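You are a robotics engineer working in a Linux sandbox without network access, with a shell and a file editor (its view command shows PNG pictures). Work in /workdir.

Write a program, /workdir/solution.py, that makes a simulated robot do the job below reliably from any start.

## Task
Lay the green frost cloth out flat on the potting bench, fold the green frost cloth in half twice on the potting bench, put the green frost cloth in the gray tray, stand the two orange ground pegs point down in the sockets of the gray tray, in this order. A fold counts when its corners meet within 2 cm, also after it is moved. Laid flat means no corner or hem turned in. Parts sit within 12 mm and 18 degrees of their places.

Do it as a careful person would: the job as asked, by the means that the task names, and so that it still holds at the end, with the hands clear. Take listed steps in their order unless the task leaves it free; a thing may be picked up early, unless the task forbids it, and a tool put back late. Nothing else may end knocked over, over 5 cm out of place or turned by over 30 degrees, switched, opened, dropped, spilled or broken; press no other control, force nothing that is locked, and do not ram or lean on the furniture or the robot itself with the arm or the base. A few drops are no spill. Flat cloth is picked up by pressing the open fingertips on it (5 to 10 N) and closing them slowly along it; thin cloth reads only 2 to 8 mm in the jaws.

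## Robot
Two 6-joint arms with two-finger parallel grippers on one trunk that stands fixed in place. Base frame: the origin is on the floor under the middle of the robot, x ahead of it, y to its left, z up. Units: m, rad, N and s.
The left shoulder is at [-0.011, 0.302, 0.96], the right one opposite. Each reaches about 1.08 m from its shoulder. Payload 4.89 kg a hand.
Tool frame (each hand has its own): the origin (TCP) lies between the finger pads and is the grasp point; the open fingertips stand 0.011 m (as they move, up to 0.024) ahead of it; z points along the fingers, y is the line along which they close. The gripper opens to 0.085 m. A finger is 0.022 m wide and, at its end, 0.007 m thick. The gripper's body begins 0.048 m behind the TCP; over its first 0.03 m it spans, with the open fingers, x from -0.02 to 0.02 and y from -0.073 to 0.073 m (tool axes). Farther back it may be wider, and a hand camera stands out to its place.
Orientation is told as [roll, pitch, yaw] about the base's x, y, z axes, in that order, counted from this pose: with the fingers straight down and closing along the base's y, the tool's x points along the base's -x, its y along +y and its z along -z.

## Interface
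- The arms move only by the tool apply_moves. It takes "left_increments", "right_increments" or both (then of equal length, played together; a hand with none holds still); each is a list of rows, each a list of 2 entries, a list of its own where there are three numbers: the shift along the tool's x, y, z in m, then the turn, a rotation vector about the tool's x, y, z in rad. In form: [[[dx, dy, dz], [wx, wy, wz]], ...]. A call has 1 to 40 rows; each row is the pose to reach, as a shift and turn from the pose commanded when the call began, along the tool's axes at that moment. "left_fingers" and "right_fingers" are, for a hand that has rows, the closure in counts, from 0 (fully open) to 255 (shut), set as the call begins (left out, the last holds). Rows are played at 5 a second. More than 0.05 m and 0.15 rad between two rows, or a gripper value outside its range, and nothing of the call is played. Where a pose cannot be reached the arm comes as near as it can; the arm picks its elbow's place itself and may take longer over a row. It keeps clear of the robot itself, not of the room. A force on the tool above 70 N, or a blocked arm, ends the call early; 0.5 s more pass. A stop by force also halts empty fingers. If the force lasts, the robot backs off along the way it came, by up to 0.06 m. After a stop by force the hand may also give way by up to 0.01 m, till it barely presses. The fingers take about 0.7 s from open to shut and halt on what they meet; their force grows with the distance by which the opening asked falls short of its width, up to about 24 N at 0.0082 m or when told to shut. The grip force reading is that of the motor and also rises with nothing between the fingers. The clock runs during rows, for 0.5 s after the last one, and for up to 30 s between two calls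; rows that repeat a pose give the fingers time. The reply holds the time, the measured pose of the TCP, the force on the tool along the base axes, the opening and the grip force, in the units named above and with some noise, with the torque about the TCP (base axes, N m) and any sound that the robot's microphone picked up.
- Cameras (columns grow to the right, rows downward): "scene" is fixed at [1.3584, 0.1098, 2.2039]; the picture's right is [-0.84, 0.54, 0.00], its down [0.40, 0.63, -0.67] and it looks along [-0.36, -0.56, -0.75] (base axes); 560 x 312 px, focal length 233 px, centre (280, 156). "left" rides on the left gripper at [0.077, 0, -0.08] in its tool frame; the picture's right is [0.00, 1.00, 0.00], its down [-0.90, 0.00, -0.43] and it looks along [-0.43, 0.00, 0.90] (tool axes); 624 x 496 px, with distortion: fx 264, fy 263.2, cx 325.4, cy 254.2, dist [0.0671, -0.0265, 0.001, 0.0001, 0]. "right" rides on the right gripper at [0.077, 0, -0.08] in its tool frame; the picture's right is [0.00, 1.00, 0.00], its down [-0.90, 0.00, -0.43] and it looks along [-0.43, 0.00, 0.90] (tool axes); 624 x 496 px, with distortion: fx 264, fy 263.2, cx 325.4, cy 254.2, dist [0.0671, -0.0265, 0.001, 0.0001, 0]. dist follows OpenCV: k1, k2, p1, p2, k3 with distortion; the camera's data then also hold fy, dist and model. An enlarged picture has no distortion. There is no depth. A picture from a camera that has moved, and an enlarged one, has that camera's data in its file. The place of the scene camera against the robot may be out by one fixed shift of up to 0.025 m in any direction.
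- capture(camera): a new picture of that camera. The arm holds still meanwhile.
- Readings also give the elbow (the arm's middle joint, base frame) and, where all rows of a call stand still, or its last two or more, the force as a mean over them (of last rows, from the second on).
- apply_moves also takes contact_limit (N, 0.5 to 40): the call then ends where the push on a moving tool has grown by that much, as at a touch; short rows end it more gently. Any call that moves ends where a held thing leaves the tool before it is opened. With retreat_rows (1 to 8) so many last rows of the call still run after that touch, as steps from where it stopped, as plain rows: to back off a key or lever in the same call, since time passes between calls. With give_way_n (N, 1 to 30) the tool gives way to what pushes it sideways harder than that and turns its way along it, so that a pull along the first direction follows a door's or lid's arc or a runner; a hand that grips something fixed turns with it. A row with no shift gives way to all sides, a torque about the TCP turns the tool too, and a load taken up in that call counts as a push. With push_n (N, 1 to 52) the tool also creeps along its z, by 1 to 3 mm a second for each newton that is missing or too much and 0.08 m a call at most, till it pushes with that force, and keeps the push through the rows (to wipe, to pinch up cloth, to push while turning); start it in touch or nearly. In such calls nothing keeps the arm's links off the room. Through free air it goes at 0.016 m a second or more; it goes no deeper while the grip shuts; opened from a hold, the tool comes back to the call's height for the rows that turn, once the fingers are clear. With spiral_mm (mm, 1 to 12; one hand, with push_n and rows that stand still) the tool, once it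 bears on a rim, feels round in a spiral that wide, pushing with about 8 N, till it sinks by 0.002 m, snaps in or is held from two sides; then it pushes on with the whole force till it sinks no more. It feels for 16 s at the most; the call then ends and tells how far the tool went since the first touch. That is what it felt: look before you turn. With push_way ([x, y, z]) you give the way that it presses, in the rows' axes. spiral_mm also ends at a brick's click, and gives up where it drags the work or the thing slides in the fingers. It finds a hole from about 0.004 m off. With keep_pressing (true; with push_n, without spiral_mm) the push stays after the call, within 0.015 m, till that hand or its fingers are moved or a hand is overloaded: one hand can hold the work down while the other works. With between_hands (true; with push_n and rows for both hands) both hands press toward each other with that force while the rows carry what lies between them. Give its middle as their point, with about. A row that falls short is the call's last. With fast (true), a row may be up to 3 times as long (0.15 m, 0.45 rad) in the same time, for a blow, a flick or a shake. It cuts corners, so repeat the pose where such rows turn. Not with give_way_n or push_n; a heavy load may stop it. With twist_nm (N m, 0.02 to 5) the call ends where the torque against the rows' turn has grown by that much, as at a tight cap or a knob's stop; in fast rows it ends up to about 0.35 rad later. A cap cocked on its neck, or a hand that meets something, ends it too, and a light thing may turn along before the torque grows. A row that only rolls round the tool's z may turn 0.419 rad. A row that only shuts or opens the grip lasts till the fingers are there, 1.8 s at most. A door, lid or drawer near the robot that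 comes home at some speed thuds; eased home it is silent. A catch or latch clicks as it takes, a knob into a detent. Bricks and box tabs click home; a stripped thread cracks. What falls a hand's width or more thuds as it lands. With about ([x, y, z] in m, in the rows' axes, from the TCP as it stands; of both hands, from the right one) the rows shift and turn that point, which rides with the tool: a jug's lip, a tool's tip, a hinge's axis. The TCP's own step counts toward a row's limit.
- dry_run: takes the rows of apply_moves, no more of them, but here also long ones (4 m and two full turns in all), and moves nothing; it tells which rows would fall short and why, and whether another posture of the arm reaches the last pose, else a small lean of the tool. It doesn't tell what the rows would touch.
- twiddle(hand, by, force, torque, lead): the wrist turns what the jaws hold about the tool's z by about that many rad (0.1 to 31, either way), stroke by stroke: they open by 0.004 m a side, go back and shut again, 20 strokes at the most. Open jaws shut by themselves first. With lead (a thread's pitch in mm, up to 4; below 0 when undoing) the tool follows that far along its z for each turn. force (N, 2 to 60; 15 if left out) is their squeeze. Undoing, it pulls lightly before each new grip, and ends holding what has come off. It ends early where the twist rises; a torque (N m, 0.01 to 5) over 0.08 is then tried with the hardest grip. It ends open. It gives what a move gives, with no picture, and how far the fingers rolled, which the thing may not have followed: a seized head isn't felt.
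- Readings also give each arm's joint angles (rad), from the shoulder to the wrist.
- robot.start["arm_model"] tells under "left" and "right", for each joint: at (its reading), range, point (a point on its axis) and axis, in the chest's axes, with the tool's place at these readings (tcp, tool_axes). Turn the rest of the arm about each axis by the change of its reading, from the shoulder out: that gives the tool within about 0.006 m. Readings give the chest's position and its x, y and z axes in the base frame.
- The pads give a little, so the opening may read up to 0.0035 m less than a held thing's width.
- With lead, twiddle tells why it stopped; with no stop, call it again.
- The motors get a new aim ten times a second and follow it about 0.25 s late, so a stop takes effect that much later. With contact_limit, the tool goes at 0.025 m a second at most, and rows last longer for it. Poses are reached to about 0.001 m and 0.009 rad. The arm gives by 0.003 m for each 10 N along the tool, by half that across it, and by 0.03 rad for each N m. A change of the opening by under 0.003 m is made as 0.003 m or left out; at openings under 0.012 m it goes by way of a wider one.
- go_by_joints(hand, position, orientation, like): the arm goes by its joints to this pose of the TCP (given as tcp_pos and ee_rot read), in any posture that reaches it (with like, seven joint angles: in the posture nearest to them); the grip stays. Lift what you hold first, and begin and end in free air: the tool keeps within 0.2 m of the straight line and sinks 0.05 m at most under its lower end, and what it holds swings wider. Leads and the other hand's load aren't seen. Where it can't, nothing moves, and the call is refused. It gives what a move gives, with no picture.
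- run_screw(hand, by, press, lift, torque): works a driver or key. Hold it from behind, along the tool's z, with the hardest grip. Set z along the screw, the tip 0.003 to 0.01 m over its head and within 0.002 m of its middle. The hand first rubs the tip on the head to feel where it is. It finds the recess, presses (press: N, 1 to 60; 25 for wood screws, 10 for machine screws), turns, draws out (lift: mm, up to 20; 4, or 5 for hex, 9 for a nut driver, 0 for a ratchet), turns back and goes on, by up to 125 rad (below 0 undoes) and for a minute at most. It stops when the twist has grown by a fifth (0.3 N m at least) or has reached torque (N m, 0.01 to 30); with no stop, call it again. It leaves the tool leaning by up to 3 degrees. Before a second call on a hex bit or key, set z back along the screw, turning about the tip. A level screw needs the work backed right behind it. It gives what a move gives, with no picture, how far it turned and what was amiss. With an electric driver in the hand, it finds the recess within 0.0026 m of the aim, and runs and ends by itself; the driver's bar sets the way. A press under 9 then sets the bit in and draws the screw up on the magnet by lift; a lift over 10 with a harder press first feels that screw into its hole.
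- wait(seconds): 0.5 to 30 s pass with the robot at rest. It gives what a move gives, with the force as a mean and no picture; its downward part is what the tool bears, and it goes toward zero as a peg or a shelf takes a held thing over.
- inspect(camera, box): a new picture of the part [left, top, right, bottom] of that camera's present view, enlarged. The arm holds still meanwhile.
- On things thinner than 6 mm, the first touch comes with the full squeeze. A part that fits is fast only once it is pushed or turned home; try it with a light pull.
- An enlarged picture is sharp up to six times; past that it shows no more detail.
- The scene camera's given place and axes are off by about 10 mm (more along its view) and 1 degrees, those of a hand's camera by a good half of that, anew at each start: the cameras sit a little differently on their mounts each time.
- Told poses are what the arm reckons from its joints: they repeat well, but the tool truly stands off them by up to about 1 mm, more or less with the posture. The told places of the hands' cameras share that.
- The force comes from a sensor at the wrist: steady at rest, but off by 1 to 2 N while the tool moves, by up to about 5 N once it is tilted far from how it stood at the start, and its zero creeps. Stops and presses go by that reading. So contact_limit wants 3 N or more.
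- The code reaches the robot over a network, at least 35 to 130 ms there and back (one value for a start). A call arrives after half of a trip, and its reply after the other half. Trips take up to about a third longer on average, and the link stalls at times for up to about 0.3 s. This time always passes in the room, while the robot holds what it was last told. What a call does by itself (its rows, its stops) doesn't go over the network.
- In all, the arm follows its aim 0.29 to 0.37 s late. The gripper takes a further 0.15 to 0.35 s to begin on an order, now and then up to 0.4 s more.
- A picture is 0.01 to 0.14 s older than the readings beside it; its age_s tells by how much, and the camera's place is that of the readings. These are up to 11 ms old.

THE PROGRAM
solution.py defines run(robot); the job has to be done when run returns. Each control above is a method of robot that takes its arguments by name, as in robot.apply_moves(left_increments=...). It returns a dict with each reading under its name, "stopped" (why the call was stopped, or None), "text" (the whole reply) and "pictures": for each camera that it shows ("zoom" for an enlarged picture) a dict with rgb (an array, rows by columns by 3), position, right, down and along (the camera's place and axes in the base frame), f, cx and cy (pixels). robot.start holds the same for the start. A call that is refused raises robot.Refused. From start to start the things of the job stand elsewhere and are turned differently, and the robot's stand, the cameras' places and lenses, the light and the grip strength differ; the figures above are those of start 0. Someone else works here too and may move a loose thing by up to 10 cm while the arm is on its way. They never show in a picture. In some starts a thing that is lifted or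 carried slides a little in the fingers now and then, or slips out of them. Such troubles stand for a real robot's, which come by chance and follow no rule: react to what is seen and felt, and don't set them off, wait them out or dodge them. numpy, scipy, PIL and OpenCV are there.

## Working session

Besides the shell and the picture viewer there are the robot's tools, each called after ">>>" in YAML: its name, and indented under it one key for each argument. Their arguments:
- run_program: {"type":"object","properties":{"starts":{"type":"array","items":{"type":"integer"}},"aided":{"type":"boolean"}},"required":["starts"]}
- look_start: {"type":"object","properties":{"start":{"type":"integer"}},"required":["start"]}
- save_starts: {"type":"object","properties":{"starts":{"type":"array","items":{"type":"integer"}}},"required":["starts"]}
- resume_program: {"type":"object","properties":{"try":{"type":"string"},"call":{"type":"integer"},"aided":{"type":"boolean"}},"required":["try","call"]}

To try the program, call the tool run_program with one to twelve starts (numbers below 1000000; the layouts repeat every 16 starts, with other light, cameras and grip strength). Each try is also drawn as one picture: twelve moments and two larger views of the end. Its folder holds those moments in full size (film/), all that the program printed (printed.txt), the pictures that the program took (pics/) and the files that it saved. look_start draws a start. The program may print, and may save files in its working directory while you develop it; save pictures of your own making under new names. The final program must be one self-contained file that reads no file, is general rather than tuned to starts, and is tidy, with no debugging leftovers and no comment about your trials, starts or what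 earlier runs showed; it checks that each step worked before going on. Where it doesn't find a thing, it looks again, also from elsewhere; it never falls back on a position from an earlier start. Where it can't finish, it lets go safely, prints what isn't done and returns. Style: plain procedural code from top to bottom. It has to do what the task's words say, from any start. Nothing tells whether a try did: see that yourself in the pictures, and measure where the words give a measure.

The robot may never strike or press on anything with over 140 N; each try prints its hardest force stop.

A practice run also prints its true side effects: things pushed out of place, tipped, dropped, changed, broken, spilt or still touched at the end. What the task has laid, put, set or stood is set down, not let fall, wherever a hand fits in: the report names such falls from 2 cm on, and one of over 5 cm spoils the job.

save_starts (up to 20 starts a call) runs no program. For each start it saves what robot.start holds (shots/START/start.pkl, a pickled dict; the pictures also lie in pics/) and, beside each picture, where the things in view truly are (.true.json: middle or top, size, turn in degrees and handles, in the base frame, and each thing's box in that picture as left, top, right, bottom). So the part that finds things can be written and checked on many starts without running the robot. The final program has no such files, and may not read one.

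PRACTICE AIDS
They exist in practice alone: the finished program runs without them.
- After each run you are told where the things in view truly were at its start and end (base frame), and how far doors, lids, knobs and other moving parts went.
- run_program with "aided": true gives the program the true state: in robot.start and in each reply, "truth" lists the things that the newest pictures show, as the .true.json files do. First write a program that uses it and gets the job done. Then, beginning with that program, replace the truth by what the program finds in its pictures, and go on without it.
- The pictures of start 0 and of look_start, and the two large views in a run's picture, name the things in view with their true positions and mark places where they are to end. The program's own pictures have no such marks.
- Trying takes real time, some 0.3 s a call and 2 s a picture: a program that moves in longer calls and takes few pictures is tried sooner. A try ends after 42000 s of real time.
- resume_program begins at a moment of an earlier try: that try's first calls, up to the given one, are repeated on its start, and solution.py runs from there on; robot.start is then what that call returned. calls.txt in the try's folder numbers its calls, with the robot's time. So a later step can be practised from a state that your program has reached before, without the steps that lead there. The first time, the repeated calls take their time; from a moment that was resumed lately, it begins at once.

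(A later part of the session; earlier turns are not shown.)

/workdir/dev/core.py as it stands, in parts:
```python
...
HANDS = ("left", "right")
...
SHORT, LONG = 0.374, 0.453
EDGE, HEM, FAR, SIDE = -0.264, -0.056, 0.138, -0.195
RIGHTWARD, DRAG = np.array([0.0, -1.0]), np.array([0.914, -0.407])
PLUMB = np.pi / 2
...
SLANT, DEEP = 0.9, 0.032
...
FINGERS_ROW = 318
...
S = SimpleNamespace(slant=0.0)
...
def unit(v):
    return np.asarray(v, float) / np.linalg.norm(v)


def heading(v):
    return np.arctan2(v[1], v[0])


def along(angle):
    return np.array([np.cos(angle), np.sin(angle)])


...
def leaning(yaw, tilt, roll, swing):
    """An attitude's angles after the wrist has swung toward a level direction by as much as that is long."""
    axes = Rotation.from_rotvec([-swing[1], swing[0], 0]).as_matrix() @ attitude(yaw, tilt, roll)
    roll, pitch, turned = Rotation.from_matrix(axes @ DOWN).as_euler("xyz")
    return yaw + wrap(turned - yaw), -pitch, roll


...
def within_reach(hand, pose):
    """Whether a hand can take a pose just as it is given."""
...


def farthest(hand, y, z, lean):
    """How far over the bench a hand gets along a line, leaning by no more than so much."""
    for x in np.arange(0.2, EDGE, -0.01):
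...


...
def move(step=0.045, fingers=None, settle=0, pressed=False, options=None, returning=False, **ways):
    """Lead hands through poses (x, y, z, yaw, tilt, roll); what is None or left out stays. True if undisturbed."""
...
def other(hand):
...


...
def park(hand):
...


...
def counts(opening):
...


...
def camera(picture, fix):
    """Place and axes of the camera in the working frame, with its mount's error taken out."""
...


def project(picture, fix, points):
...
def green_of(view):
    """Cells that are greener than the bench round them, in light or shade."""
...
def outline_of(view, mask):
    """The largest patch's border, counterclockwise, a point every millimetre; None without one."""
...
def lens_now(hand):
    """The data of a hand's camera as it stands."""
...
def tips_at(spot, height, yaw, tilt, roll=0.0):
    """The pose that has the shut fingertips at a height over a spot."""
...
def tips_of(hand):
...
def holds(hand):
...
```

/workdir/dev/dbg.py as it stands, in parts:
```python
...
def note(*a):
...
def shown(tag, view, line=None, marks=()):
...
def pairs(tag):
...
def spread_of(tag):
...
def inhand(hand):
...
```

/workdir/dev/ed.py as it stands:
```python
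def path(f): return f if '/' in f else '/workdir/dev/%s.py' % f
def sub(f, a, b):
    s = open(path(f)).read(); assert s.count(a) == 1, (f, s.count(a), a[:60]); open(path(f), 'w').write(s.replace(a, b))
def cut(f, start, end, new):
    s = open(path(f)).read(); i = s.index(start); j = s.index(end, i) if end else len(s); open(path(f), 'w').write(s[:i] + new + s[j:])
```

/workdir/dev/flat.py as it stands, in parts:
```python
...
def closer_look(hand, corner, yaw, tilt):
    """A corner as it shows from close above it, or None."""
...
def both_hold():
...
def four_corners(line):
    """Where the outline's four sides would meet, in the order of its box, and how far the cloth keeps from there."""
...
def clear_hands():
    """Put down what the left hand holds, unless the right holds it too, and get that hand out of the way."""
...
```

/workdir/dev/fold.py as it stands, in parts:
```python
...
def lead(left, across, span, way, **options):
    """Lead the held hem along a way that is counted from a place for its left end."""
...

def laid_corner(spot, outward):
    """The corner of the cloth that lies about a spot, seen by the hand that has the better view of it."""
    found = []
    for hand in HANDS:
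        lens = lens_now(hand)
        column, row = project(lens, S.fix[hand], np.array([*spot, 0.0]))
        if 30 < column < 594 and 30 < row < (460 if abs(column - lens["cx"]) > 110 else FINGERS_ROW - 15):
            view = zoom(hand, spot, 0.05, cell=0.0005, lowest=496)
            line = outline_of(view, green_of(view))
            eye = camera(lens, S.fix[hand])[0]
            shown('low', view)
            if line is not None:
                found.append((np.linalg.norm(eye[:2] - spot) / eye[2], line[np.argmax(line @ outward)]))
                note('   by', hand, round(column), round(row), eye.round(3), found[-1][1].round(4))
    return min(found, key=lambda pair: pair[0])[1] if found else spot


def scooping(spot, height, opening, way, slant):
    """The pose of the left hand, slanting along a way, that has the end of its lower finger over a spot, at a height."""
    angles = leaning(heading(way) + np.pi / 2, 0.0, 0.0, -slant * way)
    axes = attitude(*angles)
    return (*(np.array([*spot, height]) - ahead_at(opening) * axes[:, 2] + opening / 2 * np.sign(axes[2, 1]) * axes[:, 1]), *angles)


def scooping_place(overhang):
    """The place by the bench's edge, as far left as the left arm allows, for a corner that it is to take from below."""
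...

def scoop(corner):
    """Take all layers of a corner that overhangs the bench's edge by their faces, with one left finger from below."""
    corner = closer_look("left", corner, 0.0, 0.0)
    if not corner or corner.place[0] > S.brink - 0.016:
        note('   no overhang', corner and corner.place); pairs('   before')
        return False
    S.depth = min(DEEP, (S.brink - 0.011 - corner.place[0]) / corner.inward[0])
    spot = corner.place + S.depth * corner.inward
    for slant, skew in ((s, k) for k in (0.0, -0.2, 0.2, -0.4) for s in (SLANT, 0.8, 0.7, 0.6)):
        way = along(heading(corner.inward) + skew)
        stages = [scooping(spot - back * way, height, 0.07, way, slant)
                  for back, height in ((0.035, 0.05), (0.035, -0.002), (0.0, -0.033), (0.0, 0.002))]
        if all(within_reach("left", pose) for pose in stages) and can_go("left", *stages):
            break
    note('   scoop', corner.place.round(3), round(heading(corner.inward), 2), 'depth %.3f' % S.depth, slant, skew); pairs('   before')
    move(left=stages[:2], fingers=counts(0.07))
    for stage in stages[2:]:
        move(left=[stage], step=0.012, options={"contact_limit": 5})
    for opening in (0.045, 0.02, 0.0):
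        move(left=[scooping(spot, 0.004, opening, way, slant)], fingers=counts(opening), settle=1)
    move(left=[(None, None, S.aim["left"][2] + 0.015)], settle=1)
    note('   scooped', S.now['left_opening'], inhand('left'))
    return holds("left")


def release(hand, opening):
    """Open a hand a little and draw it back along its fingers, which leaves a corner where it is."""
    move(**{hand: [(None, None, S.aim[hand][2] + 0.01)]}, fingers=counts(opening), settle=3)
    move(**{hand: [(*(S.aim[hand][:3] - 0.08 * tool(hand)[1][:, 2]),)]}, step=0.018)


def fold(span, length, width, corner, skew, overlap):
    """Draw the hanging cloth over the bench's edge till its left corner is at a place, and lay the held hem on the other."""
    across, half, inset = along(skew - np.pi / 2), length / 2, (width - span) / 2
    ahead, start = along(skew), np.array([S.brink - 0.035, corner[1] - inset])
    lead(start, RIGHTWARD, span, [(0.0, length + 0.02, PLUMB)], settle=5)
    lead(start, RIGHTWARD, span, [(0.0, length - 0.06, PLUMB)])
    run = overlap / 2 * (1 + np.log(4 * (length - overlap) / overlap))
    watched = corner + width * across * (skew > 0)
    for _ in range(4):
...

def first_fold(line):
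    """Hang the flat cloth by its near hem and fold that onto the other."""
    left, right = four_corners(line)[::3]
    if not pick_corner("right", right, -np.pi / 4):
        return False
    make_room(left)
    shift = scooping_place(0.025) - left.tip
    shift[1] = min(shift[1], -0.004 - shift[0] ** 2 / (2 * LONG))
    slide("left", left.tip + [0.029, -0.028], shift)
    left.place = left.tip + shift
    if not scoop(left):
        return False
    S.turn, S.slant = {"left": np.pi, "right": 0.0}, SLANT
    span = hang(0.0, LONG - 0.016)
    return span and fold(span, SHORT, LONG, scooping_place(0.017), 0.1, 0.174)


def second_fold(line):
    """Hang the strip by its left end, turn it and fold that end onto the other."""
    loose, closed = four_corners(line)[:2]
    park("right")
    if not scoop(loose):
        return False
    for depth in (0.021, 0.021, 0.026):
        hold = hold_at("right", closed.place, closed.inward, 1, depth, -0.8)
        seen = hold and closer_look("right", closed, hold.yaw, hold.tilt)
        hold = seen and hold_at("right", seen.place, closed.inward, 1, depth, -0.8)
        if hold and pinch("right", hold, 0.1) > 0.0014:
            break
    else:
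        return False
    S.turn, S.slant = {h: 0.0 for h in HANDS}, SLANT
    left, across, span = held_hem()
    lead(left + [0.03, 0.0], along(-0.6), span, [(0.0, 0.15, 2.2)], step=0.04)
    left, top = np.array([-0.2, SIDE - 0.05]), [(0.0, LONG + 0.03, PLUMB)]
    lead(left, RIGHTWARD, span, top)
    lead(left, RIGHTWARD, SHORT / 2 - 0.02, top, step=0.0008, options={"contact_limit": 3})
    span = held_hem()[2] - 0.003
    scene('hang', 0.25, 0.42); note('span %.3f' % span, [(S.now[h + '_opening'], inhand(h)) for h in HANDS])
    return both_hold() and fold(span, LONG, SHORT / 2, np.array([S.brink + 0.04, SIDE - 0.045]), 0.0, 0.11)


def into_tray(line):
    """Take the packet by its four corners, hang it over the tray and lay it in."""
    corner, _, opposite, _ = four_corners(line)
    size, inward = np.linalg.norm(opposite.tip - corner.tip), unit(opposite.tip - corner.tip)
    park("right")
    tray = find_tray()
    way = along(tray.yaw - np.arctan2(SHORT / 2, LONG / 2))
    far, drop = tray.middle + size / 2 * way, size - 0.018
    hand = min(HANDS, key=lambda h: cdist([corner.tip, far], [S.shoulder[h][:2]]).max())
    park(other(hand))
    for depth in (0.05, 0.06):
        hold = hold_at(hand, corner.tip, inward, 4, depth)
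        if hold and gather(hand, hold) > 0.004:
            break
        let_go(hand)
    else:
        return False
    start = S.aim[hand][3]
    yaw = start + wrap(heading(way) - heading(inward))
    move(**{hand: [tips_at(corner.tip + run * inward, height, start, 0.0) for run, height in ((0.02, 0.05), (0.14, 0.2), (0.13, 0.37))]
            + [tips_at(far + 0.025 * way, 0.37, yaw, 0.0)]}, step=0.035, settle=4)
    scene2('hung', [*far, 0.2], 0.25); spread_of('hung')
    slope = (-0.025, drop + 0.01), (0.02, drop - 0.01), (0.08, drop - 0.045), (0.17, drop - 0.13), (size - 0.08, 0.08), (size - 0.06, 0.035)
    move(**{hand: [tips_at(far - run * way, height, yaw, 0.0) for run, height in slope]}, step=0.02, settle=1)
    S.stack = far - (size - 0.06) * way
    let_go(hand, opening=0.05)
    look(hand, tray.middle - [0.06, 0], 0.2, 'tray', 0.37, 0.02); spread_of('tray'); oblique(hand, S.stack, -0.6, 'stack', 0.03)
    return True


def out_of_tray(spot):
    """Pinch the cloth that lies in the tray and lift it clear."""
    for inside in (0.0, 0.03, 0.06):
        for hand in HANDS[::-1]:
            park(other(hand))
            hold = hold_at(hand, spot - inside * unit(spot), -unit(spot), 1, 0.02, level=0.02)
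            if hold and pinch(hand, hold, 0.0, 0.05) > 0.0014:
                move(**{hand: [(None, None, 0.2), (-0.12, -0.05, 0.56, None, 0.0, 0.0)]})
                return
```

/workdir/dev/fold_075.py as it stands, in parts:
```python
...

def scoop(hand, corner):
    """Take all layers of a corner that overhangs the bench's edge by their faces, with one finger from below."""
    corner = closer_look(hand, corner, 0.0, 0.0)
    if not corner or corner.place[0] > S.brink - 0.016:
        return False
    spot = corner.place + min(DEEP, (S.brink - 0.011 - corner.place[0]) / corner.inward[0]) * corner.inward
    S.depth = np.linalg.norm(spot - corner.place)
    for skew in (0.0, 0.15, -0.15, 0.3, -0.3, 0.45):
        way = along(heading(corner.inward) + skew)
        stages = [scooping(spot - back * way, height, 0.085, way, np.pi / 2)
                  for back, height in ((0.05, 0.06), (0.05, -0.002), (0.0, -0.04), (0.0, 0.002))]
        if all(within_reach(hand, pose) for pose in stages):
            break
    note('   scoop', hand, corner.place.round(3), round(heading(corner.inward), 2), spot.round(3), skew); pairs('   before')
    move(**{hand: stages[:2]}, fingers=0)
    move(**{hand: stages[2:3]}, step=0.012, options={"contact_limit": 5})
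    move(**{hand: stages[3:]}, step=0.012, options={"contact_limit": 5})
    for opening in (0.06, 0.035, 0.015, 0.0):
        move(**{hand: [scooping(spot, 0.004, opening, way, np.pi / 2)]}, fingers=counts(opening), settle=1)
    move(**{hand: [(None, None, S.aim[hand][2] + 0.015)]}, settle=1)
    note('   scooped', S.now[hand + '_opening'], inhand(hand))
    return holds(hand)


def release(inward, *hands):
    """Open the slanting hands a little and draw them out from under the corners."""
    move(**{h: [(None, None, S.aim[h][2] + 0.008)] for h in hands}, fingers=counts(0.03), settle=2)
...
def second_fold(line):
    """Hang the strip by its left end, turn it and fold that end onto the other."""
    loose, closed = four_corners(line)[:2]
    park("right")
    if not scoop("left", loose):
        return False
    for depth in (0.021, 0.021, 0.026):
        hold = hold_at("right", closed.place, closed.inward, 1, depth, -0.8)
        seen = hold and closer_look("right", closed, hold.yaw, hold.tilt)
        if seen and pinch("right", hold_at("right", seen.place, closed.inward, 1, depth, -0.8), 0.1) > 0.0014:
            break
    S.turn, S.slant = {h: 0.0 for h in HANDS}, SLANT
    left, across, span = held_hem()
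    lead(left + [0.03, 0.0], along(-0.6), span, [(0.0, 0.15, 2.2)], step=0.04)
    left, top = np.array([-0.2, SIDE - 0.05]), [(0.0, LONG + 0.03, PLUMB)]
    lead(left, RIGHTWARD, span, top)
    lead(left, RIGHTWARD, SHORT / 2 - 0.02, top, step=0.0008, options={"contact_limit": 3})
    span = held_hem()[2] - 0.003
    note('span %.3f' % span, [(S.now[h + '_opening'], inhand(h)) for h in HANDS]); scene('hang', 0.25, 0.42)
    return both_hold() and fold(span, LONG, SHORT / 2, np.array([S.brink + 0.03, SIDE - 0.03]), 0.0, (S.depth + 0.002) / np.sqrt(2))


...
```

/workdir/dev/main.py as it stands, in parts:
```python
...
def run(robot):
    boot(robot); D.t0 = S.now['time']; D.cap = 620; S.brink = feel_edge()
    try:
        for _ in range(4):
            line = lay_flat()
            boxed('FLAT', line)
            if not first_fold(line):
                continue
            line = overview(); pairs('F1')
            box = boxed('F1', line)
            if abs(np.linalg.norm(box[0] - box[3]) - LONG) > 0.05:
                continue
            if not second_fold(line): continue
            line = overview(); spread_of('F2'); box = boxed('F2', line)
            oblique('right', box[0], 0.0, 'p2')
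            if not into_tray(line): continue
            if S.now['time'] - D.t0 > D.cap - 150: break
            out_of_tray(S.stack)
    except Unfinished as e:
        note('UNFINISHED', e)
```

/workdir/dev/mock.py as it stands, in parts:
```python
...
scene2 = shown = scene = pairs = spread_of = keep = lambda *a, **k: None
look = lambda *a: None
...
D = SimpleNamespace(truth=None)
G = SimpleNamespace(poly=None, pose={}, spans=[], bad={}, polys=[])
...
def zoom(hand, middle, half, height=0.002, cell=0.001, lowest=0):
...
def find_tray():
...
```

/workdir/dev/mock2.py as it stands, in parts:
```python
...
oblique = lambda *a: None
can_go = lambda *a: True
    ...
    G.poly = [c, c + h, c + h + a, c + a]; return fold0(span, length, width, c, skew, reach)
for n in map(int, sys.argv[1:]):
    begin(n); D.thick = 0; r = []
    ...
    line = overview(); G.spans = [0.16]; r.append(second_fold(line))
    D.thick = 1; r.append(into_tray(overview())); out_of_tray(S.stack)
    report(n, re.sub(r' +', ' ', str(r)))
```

>>> resume_program:
  try: "071_start14"
  call: 104
  aided: true

```text
start 14: the program ran to its end; ended at 880 s after 353 calls; force stops 0; side effects: none; picture: runs/077_start14/film.png
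truly, at the start (base frame, m): green frost cloth middle [0.789, -0.185, 0.828], its own corners [[0.78, -0.066, 0.801], [0.687, -0.142, 0.816], [0.849, -0.288, 0.807], [0.803, -0.12, 0.839]], 16% lying open; potting bench top [1.11, 0.41, 0.8], turned -90.0 degrees; gray tray top [0.864, 0.25, 0.817], turned -90.0 degrees; orange ground peg middle [0.637, 0.318, 0.82], turned 180.0 degrees; orange ground peg middle [0.637, 0.182, 0.82], turned 0.0 degrees; frost kit board middle [0.812, 0.25, 0.806], turned -90.0 degrees; gray tray middle [0.851, 0.25, 0.838], turned -90.0 degrees
truly, at the end (base frame, m): green frost cloth middle [0.813, -0.162, 0.804], its own corners [[0.636, 0.051, 0.803], [0.946, 0.039, 0.801], [0.922, -0.373, 0.818], [0.735, -0.355, 0.801]], 70% lying open; potting bench top [1.11, 0.41, 0.8], turned -90.0 degrees; gray tray top [0.864, 0.25, 0.817], turned -90.0 degrees; orange ground peg middle [0.637, 0.318, 0.82], turned 180.0 degrees; orange ground peg middle [0.637, 0.182, 0.82], turned 0.0 degrees; grow bag rim middle [0.779, 0.986, 0.993]
truly, parts that move: small spray bottle trigger turns from 0 (shut) to 20 (open) degrees: -0 at the start, -0 to -0 on the way, -0 at the end
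```

```bash
cd /workdir; awk '$1<520' runs/077_start14/log.txt | grep -v "    by \|over open\|tail" | cut -c1-200 | head -70; dev/s.sh 077 14 | sed 's/.*tray K/.../'
```

```text
  220 brink -0.2849 [-1.2, -0.2, -0.1]
  228 area 1.00 gaps [5, 6, 4, 4] dent 5 T 1.0
  228 FLAT box [[-196,-191],[179,-190],[182,-645],[-192,-645]] sides [375. 455. 374. 454.] gaps [5, 6, 4, 4] dent 5 area 0.999
  236    pinch right 0.016 0.0015 k2 22
  246    pinch right 0.015 0.0019 k2 8
  255    slide [-0.167 -0.219] [-0.114 -0.018] [3.4, 0.1, 6.3]
  258    scoop [-0.315 -0.237] -0.42 depth 0.020 0.9 0.0
  258    before K [[45,-147,1],[-315,-240,-1],[-180,-637,30],[148,-584,19]] d [371. 421. 333. 449.]
  273    scooped 0.0015 k1(1,1,-19)
  284 span 0.420 [(0.0015, 'k1 7', 90), (0.0019, 'k2 8', -90)] [-0.3, 0.6, -1.0]
  284 hang open 0.06 [[-168,-201,113],[-169,-189,487],[-170,-636,483],[-143,-633,130]]
  292 pull 0.220 lag 0.008
  292    at K [[-309,-228,-33],[-83,-186,214],[-39,-631,211],[-264,-674,1]] d [337. 447. 311. 450.]
  293 pull 0.227 lag 0.006
  293    at K [[-307,-228,-33],[-76,-187,214],[-31,-629,211],[-263,-674,1]] d [340. 445. 316. 450.]
  295 pull 0.234 lag 0.001
  295    at K [[-312,-228,-21],[-70,-188,214],[-25,-629,210],[-258,-673,1]] d [339. 444. 316. 449.]
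  298 low [-0.303  -0.2254] [-0.2565 -0.6704]
  298 look K [[-308,-226,-9],[-178,-218,135],[-129,-647,134],[-258,-673,1]] d [194. 432. 187. 450.]
  301 tips [-0.289 -0.242  0.014] [-0.24  -0.648  0.014] depth 0.020
  301 rel open 0.49 [[-308,-226,-9],[-300,-233,27],[-236,-650,31],[-258,-673,1]]
  301    in k0(-1,34,-4) k1(2,-0,-19) | k2(-2,1,-17) k3(-3,-31,14)
  314 F1 K [[-308,-226,-8],[-302,-231,11],[-263,-672,3],[-258,-673,1]] d [ 21. 443.   5. 450.]
  314 F1 box [[-305,-223],[-125,-207],[-81,-647],[-271,-674]] sides [180. 442. 192. 452.] gaps [4, 1, 0, 10] dent 15 area 0.481
  319    scoop [-0.31  -0.226] -0.69 depth 0.018 0.9 0.0
  319    before K [[-308,-226,-8],[-302,-231,11],[-263,-672,3],[-258,-673,1]] d [ 21. 443.   5. 450.]
  331    scooped 0.0022 k0(-0,0,-17) k1(-2,0,-14)
  345    pinch right 0.021 0.0019 k1 162
  356 hang open 0.05 [[-200,-236,497],[-201,-235,494],[-198,-204,45],[-173,-201,53]]
  356 span 0.164 [(0.0022, 'k0(-3,0,-16) k1(-0,-1,-15)'), (0.0019, '')]
  363 pull 0.194 lag -0.039
  363    at K [[-51,-243,357],[-52,-242,354],[-210,-207,3],[-208,-197,1]] d [  3. 386.  11. 392.]
  368 low [-0.2058 -0.1968] [-0.221  -0.3825]
  368 look K [[-93,-203,136],[-91,-201,131],[-210,-207,3],[-208,-197,1]] d [  6. 175.  11. 177.]
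  371 tips [-0.19  -0.219  0.014] [-0.202 -0.372  0.014] depth 0.018
  371 rel open 0.26 [[-201,-210,26],[-196,-209,23],[-221,-198,3],[-217,-189,1]]
  371    in k0(-5,-0,-17) k1(0,-1,-14) k2(-13,-32,-18) k3(-5,-36,-21) | 
  384 F2 K [[-205,-201,6],[-203,-200,4],[-221,-198,3],[-217,-189,1]] max3 18 max2 18
  384 F2 box [[-221,-192],[20,-199],[-10,-390],[-253,-375]] sides [241. 193. 244. 186.] gaps [2, 30, 3, 5] dent 21 area 0.261
  413    gather left 0.05 6/5 6/3 6/3 6/3 9/1 7/1 7/2 13/-4 0.0052 k0(2,-1,-17) k1(-1,0,-15) k2(6,1,-16) k3(-1,3,3)
  419 hung open 0.1 [[117,-107,388],[121,-104,385],[114,-111,382],[132,-105,367]]
  419 hung K [[117,-107,388],[121,-104,385],[114,-111,382],[132,-105,367]] max3 26 max2 19
  431 tray K [[-87,75,34],[-83,74,31],[-99,74,39],[-86,71,18]] max3 25 max2 16
  452    pinch right 0.02 0.003 k1 49
  485    pinch left 0.016 0.0019 k2 22
  503 span 0.414 [(0.0019, 'k2 22', 0), (0.0022, 'k0 64', 0)] [0.0, 2.5, -0.1]
  503 hang open 0.27 [[-153,-638,441],[-243,-549,223],[-170,-207,475],[-193,-201,494]]
  517 tips [(array([-0.079, -0.509]), np.float64(-2.1)), (array([-0.138, -0.177]), np.float64(0.3))]
== 14
... [[-87,75,34],[-83,74,31],[-99,74,39],[-86,71,18]] max3;25 max2 16;452 R .3 k1 49;485 L .19 k2 22;503 SPAN 0.414;526 R .19 k2 130;536 SPAN 0.131;555 A.36;564 R .19 k1 153;592 L .22 k2 96;602 SPAN 0.411;625 R .22 k3 46;636 SPAN 0.135;655 A.27;664 R .15 k0 21;674 R .19 k0 3;707 L .19 k2 16;728 SPAN 0.582;752 R .22 k3 32;764 SPAN 0.313;783 A.71;792 R .15 k0 14;802 R .15 k0 13;812 L .19 k1 25;823 SPAN 0.345;848 R .19 k2 27;861 SPAN 0.382;880 A.70;880 UNFINISHED slow
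```

```bash
cd /workdir; ls runs/077_start14/*.jpg | xargs -n1 basename | head -40 | tr '\n' ' '; dev/v.sh 077 '^([01][0-9]|2[0-9]|3[0-3])_(rel|p2|tray|stack|hung)|^(04_close|1[5-9]_over|2[0-9]_over|3[0-1]_over)' 5 400
```

```text
01_over.jpg 02_close.jpg 03_close.jpg 04_close.jpg 05_hang.jpg 06_low.jpg 07_low.jpg 08_low.jpg 09_low.jpg 10_low.jpg 11_low.jpg 12_low.jpg 13_low.jpg 14_low.jpg 15_low.jpg 16_rel.jpg 17_over.jpg 18_close.jpg 19_close.jpg 20_hang.jpg 21_low.jpg 22_low.jpg 23_low.jpg 24_low.jpg 25_low.jpg 26_low.jpg 27_rel.jpg 28_over.jpg 29_p2.jpg 30_hung.jpg 31_tray.jpg 32_stack.jpg 33_tail.jpg 34_tail.jpg 35_tail.jpg 36_close.jpg 37_hang.jpg 38_over.jpg 39_close.jpg 40_hang.jpg (800, 2700, 3)xargs: basename: terminated by signal 13
```

View /workdir/dev/m.png

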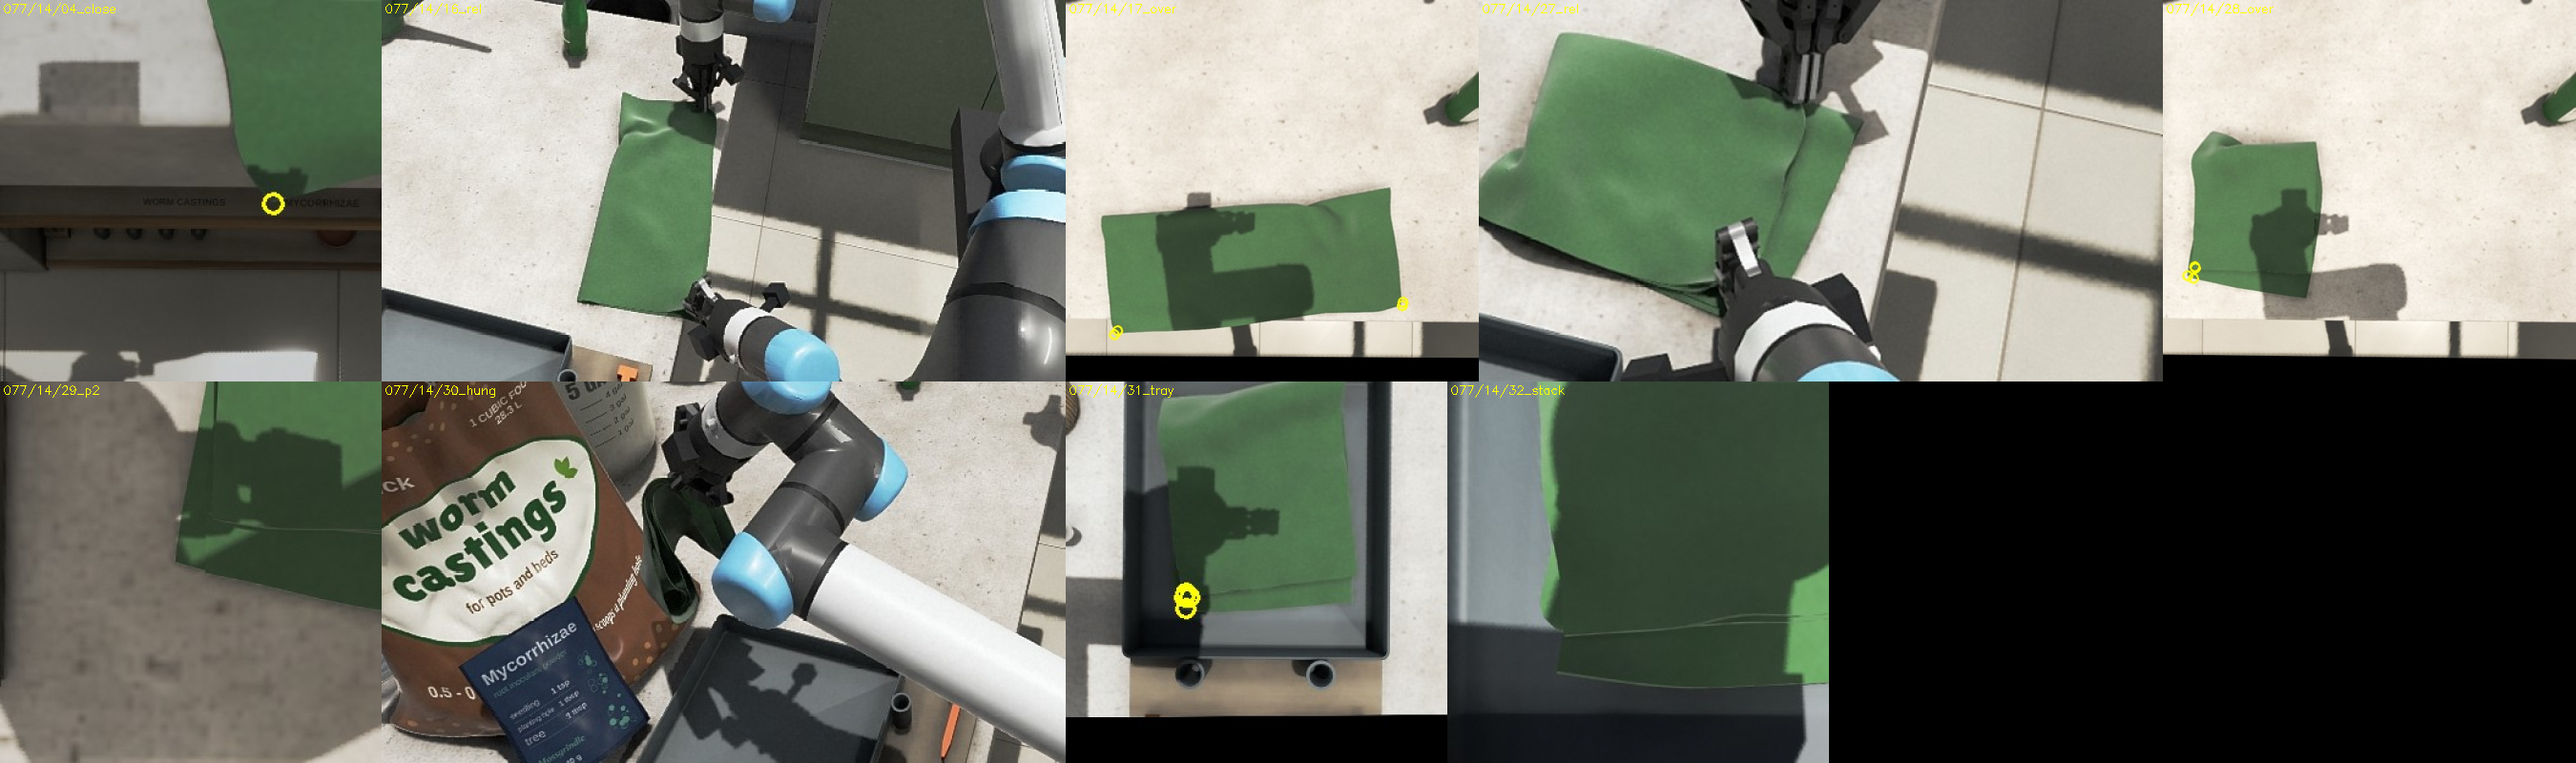

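```bash
cd /workdir
cp dev/fold.py dev/fold_077.py; cat > /tmp/e.py <<'E'
exec(open('/workdir/dev/ed.py').read())
cut('fold','def laid_corner(','def scooping(','''def laid_outline(spot, outward, half=0.05):
    """The outline of what lies about a spot, from its outermost point on, seen by the hand with the better view."""
    found = []
    for hand in HANDS:
        lens = lens_now(hand)
        column, row = project(lens, S.fix[hand], np.array([*spot, 0.0]))
        if 30 < column < 594 and 30 < row < (460 if abs(column - lens["cx"]) > 110 else FINGERS_ROW - 15):
            view = zoom(hand, spot, half, cell=0.0005, lowest=496)
            line = outline_of(view, green_of(view))
            eye = camera(lens, S.fix[hand])[0]
            shown('low', view)
            if line is not None:
                found.append((np.linalg.norm(eye[:2] - spot) / eye[2], np.roll(line, -np.argmax(line @ outward), 0)))
                note('   by', hand, round(column), round(row), eye.round(3), found[-1][1][0].round(4))
    return min(found, key=lambda pair: pair[0])[1] if found else np.array([spot])


''')
sub('fold','''The pose of the left hand, slanting''','''The pose of a hand, slanting''')
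cut('fold','def scoop(corner):','def release(','''def scoop(hand, corner):
    """Take all layers of a corner that overhangs the bench's edge by their faces, with one finger from below."""
    corner = closer_look(hand, corner, 0.0, 0.0)
    if not corner or corner.place[0] > S.brink - 0.016:
        note('   no overhang', corner and corner.place); pairs('   before')
        return False
    S.depth = min(DEEP, (S.brink - 0.011 - corner.place[0]) / corner.inward[0])
    spot = corner.place + S.depth * corner.inward
    for slant, skew in ((s, k) for k in (0.0, -0.2, 0.2, -0.4) for s in (SLANT, 0.8, 0.7, 0.6)):
        way = along(heading(corner.inward) + skew)
        stages = [scooping(spot - back * way, height, 0.07, way, slant)
                  for back, height in ((0.035, 0.05), (0.035, -0.002), (0.025, -0.026), (0.0, -0.035), (0.0, 0.002))]
        if all(within_reach(hand, pose) for pose in stages) and can_go(hand, *stages):
            break
    note('   scoop', hand, corner.place.round(3), round(heading(corner.inward), 2), 'depth %.3f' % S.depth, slant, skew); pairs('   before')
    move(**{hand: stages[:2]}, fingers=counts(0.07))
    for leg in (stages[2:4], stages[4:]):
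        move(**{hand: leg}, step=0.012, options={"contact_limit": 5})
    for opening in (0.045, 0.02, 0.0):
        move(**{hand: [scooping(spot, 0.004, opening, way, slant)]}, fingers=counts(opening), settle=1)
    move(**{hand: [(None, None, S.aim[hand][2] + 0.015)]}, settle=1)
    note('   scooped', S.now[hand + '_opening'], inhand(hand))
    return holds(hand)


''')
sub('fold','scoop(left)','scoop("left", left)'); sub('fold','scoop(loose)','scoop("left", loose)')
cut('fold','def fold(span','def first_fold(','''def draw_on(span, length, width, corner, skew):
    """Draw the hanging cloth over the bench's edge, aslant, till only its left corner overhangs, at a place.

    A corner that overhangs droops out of sight, so its place is reckoned from the right one's.
    """
    across, ahead = along(skew - np.pi / 2), along(skew)
    grasp, run = corner + (width - span) / 2 * across, 0.09 + 0.35 * length
    start = np.array([S.brink - 0.035, grasp[1]])
    lead(start, RIGHTWARD, span, [(0.0, length + 0.02, PLUMB)], settle=5)
    lead(start, RIGHTWARD, span, [(0.0, length - 0.06, PLUMB)])
    for _ in range(7):
        lead(grasp, across, span, [(run, length - 0.174, 1.6)], step=0.02, settle=1)
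        line = laid_outline(corner + (width - 0.04) * across, across - ahead, 0.09)
        hem = unit(line[-100] - line[0]) if width < 0.2 and len(line) > 200 else -across
        lag = corner[0] - (line[0] + width * hem)[0] if line[0, 0] > S.brink + 0.008 else 0.02
        note('pull %.3f lag %.3f' % (run, lag), hem.round(2)); pairs('   at')
        if lag < 0.003 or not both_hold():
            break
        run += min(lag, 0.012)
    return line[0] + width * hem, -hem


def fold(span, length, width, left, across):
    """Lay the cloth down to its middle and bring the held hem back on the lying one, round the fold as round a hinge."""
    half, radius, ahead = length / 2, length / 2 - 0.035, np.array([-across[1], across[0]])
    turning = min(half + 0.005, (farthest("left", left[1], half, 1.2) - left[0]) / ahead[0])
    way = [(run, np.sqrt(radius ** 2 - (half - run) ** 2), np.arccos((half - run) / radius) - 0.1) for run in (turning, 0.15, 0.11, 0.06)]
    lead(left + (width - span) / 2 * across, across, span, way[:3], step=0.025, settle=1)
    if not both_hold():
        return False
    right = laid_outline(left + width * across, across - ahead)[0]
    left = laid_outline(left, -ahead - across)[0]
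    note('low', left.round(4), right.round(4)); pairs('look')
    left[0] -= 0.35 * max(S.brink - left[0], 0.0)
    across, reach = unit(right - left), (S.depth + 0.007) / np.sqrt(2)
    lead(left + (reach - 0.01) * across, across, span + 0.008,
         [way[3], (reach + 0.018, 0.03, 0.2), (reach, 0.014, 0.2)], step=0.02, settle=1)
    note('tips', *[tips_of(h).round(3) for h in HANDS], 'depth %.3f' % S.depth); scene2('rel', [*(left + width / 2 * across), 0.0], max(0.2, width * 0.7)); note('   in', inhand('left'), '|', inhand('right'))
    held = both_hold()
    release("right", 0.045)
    release("left", 0.025)
    clear_hands()
    return held


''')
sub('fold','fold(span, SHORT, LONG, scooping_place(0.017), 0.1, 0.174)','fold(span, SHORT, LONG, *draw_on(span, SHORT, LONG, scooping_place(0.018), 0.1))')
sub('fold','''    return both_hold() and fold(span, LONG, SHORT / 2, np.array([S.brink + 0.04, SIDE - 0.045]), 0.0, 0.11)''',
'''    width, corner = SHORT / 2 - 0.004, np.minimum(scooping_place(0.029), [0.0, SIDE - 0.075])
    return both_hold() and fold(span, LONG, width, *draw_on(span, LONG, width, corner, 0.3))''')
cut('fold','def into_tray(','def out_of_tray(','''def into_tray(line):
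    """Take the packet by its four corners, hang it over the tray and lay it in."""
    corner, _, opposite, _ = four_corners(line)
    size, corner.inward = np.hypot(SHORT, LONG) / 2, unit(opposite.tip - corner.tip)
    park("right")
    tray = find_tray()
    way = along(tray.yaw - np.arctan2(SHORT, LONG))
    far = tray.middle + size / 2 * way
    hand = min(HANDS, key=lambda h: cdist([corner.place, far], [S.shoulder[h][:2]]).max())
    park(other(hand))
    if not scoop(hand, corner):
        return False
    yaw, drop = heading(corner.inward) + np.pi / 2, size - S.depth
    move(**{hand: [tips_at(corner.place + run * corner.inward, height, yaw, 0.0) for run, height in ((0.06, 0.09), (0.14, 0.2), (0.13, 0.37))]
            + [tips_at(far + 0.025 * way, 0.37, heading(way) + np.pi / 2, 0.0)]}, step=0.035, settle=4)
    scene2('hung', [*far, 0.2], 0.25); spread_of('hung'); note('   in', S.now[hand + '_opening'], inhand(hand))
    slope = ((-0.025, drop + 0.01, 0.0), (0.02, drop - 0.01, 0.0), (0.08, drop - 0.045, 0.1), (0.17, drop - 0.13, 0.3),
             (drop - 0.045, 0.08, 0.45), (drop - 0.018, 0.04, 0.45))
    move(**{hand: [tips_at(far - run * way, height, *leaning(heading(way) + np.pi / 2, 0.0, 0.0, -slant * way))
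                   for run, height, slant in slope]}, step=0.02, settle=1)
    S.stack = tips_of(hand)[:2]
    release(hand, 0.03)
    look(hand, tray.middle - [0.06, 0], 0.2, 'tray', 0.37, 0.02); spread_of('tray'); oblique(hand, S.stack, -0.6, 'stack', 0.03)
    return True


''')
cut('mock2','def fold(span','for n in map','''draw0 = draw_on
def draw_on(span, length, width, c, skew):
    a, h = along(skew - np.pi / 2) * width, along(skew) * length / 2
    G.poly = [c, c + h, c + h + a, c + a]; return draw0(span, length, width, c, skew)
''')
sub('mock2','; out_of_tray(S.stack)','')
sub('main',"            if S.now['time'] - D.t0 > D.cap - 150: break\n            out_of_tray(S.stack)\n","            break\n")
sub('main',"D.cap = 620","D.cap = 520")
E
python3 /tmp/e.py && python3 dev/mock2.py 14 0 1 9 5 11 10 15 2>&1 | grep -v "0.001 " | cut -c1-250;  python3 dev/mock2.py 14 1 | grep -v "^  " | cut -c1-1500
```

```text
14 t 159 [' scoop left [-0.305 -0.205] -0.66 depth 0.017 0.9 0.0', True, ' scoop left [-0.298 -0.205] -0.68 depth 0.009 0.9 0.0', True, ' scoop left [-0.309 -0.27 ] -0.48 depth 0.021 0.9 0.0', True]
0 t 164 [' scoop left [-0.305 -0.205] -0.66 depth 0.017 0.9 0.0', True, ' scoop left [-0.298 -0.205] -0.68 depth 0.009 0.9 0.0', True, ' scoop right [-0.309 -0.27 ] -0.48 depth 0.021 0.9 0.0', True]
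1 t 172 [' scoop left [-0.305 -0.205] -0.66 depth 0.017 0.9 0.0', True, ' scoop left [-0.298 -0.205] -0.68 depth 0.009 0.9 0.0', True, ' scoop right [-0.309 -0.27 ] -0.48 depth 0.021 0.9 0.0', True]
9 t 169 [' scoop left [-0.305 -0.205] -0.66 depth 0.017 0.9 0.0', True, ' scoop left [-0.298 -0.205] -0.68 depth 0.009 0.9 0.0', True, ' scoop right [-0.309 -0.27 ] -0.48 depth 0.021 0.9 0.0', True]
5 t 160 [' scoop left [-0.305 -0.205] -0.66 depth 0.017 0.9 0.0', True, ' scoop left [-0.298 -0.205] -0.68 depth 0.009 0.9 0.0', True, ' scoop left [-0.309 -0.27 ] -0.48 depth 0.021 0.9 0.0', True]
11 t 171 [' scoop left [-0.305 -0.256] -0.59 depth 0.016 0.8 0.0', True, ' scoop left [-0.298 -0.255] -0.68 depth 0.009 0.6 0.0', True, ' scoop left [-0.309 -0.27 ] -0.48 depth 0.021 0.9 0.0', True]
     beam left scoop<first_fold 0.011 [[-0.29, -0.27, 0.0], [-0.21, -0.63, 0.03]]
     beamk left scoop<first_fold 0.01 [[-0.29, -0.27, 0.0], [-0.21, -0.63, 0.03]]
     beam left scoop<second_fold 0.008 [[-0.28, -0.27, 0.0], [-0.13, -0.8, 0.36]]
     strain left park<clear_hands 0.016 [[-0.17, 0.13, 0.27], [-0.22, -0.47, 0.11]]
     beamk left scoop<into_tray 0.017 [[-0.29, -0.28, 0.01], [-0.13, -0.8, 0.36]]
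     beam left scoop<into_tray 0.013 [[-0.29, -0.28, 0.01], [-0.13, -0.8, 0.36]]
10 t 161 [' scoop left [-0.305 -0.205] -0.66 depth 0.017 0.7 0.0', True, ' scoop left [-0.298 -0.205] -0.68 depth 0.009 0.7 0.0', True, ' scoop left [-0.309 -0.27 ] -0.48 depth 0.021 0.9 0.0', True]
15 t 165 [' scoop left [-0.305 -0.205] -0.66 depth 0.017 0.9 0.0', True, ' scoop left [-0.298 -0.205] -0.68 depth 0.009 0.9 0.0', True, ' scoop left [-0.309 -0.27 ] -0.48 depth 0.021 0.9 0.0', True]
14 t 159 [' scoop left [-0.305 -0.205] -0.66 depth 0.017 0.9 0.0', ' by left 467 85 [-0.079 -0.179 0.328] [-0.253 -0.656]', ' by right 138 317 [-0.033 -0.637 0.328] [-0.253 -0.656]', ' by right 219 261 [-0.148 -0.623 0.26 ] [-0.253 -0.656]', ' by left 491 266 [-0.219 -0.191 0.254] [-0.298 -0.205]', True, ' scoop left [-0.298 -0.205] -0.68 depth 0.009 0.9 0.0', ' by left 120 95 [-0.11 -0.085 0.298] [-0.254 -0.445]', ' by right 147 323 [-0.018 -0.38 0.407] [-0.254 -0.445]', ' by left 282 253 [-0.184 -0.128 0.188] [-0.254 -0.445]', ' by right 206 274 [-0.154 -0.42 0.279] [-0.254 -0.445]', ' by left 133 205 [-0.184 -0.128 0.188] [-0.309 -0.27 ]', ' by right 308 157 [-0.154 -0.42 0.279] [-0.309 -0.27 ]', True, ' scoop left [-0.309 -0.27 ] -0.48 depth 0.021 0.9 0.0', True]
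1 t 172 [' scoop left [-0.305 -0.205] -0.66 depth 0.017 0.9 0.0', ' by right 138 317 [-0.033 -0.637 0.328] [-0.253 -0.656]', ' by right 219 261 [-0.148 -0.623 0.26 ] [-0.253 -0.656]', ' by left 496 266 [-0.222 -0.192 0.254] [-0.298 -0.205]', True, ' scoop left [-0.298 -0.205] -0.68 depth 0.009 0.9 0.0', ' by right 155 320 [-0.015 -0.38 0.407] [-0.254 -0.445]', ' by left 282 253 [-0.184 -0.128 0.188] [-0.254 -0.445]', ' by right 206 274 [-0.154 -0.42 0.279] [-0.254 -0.445]', ' by left 133 205 [-0.184 -0.128 0.188] [-0.309 -0.27 ]', ' by right 308 157 [-0.154 -0.42 0.279] [-0.309 -0.27 ]', True, ' scoop right [-0.309 -0.27 ] -0.48 depth 0.021 0.9 0.0', True]
```

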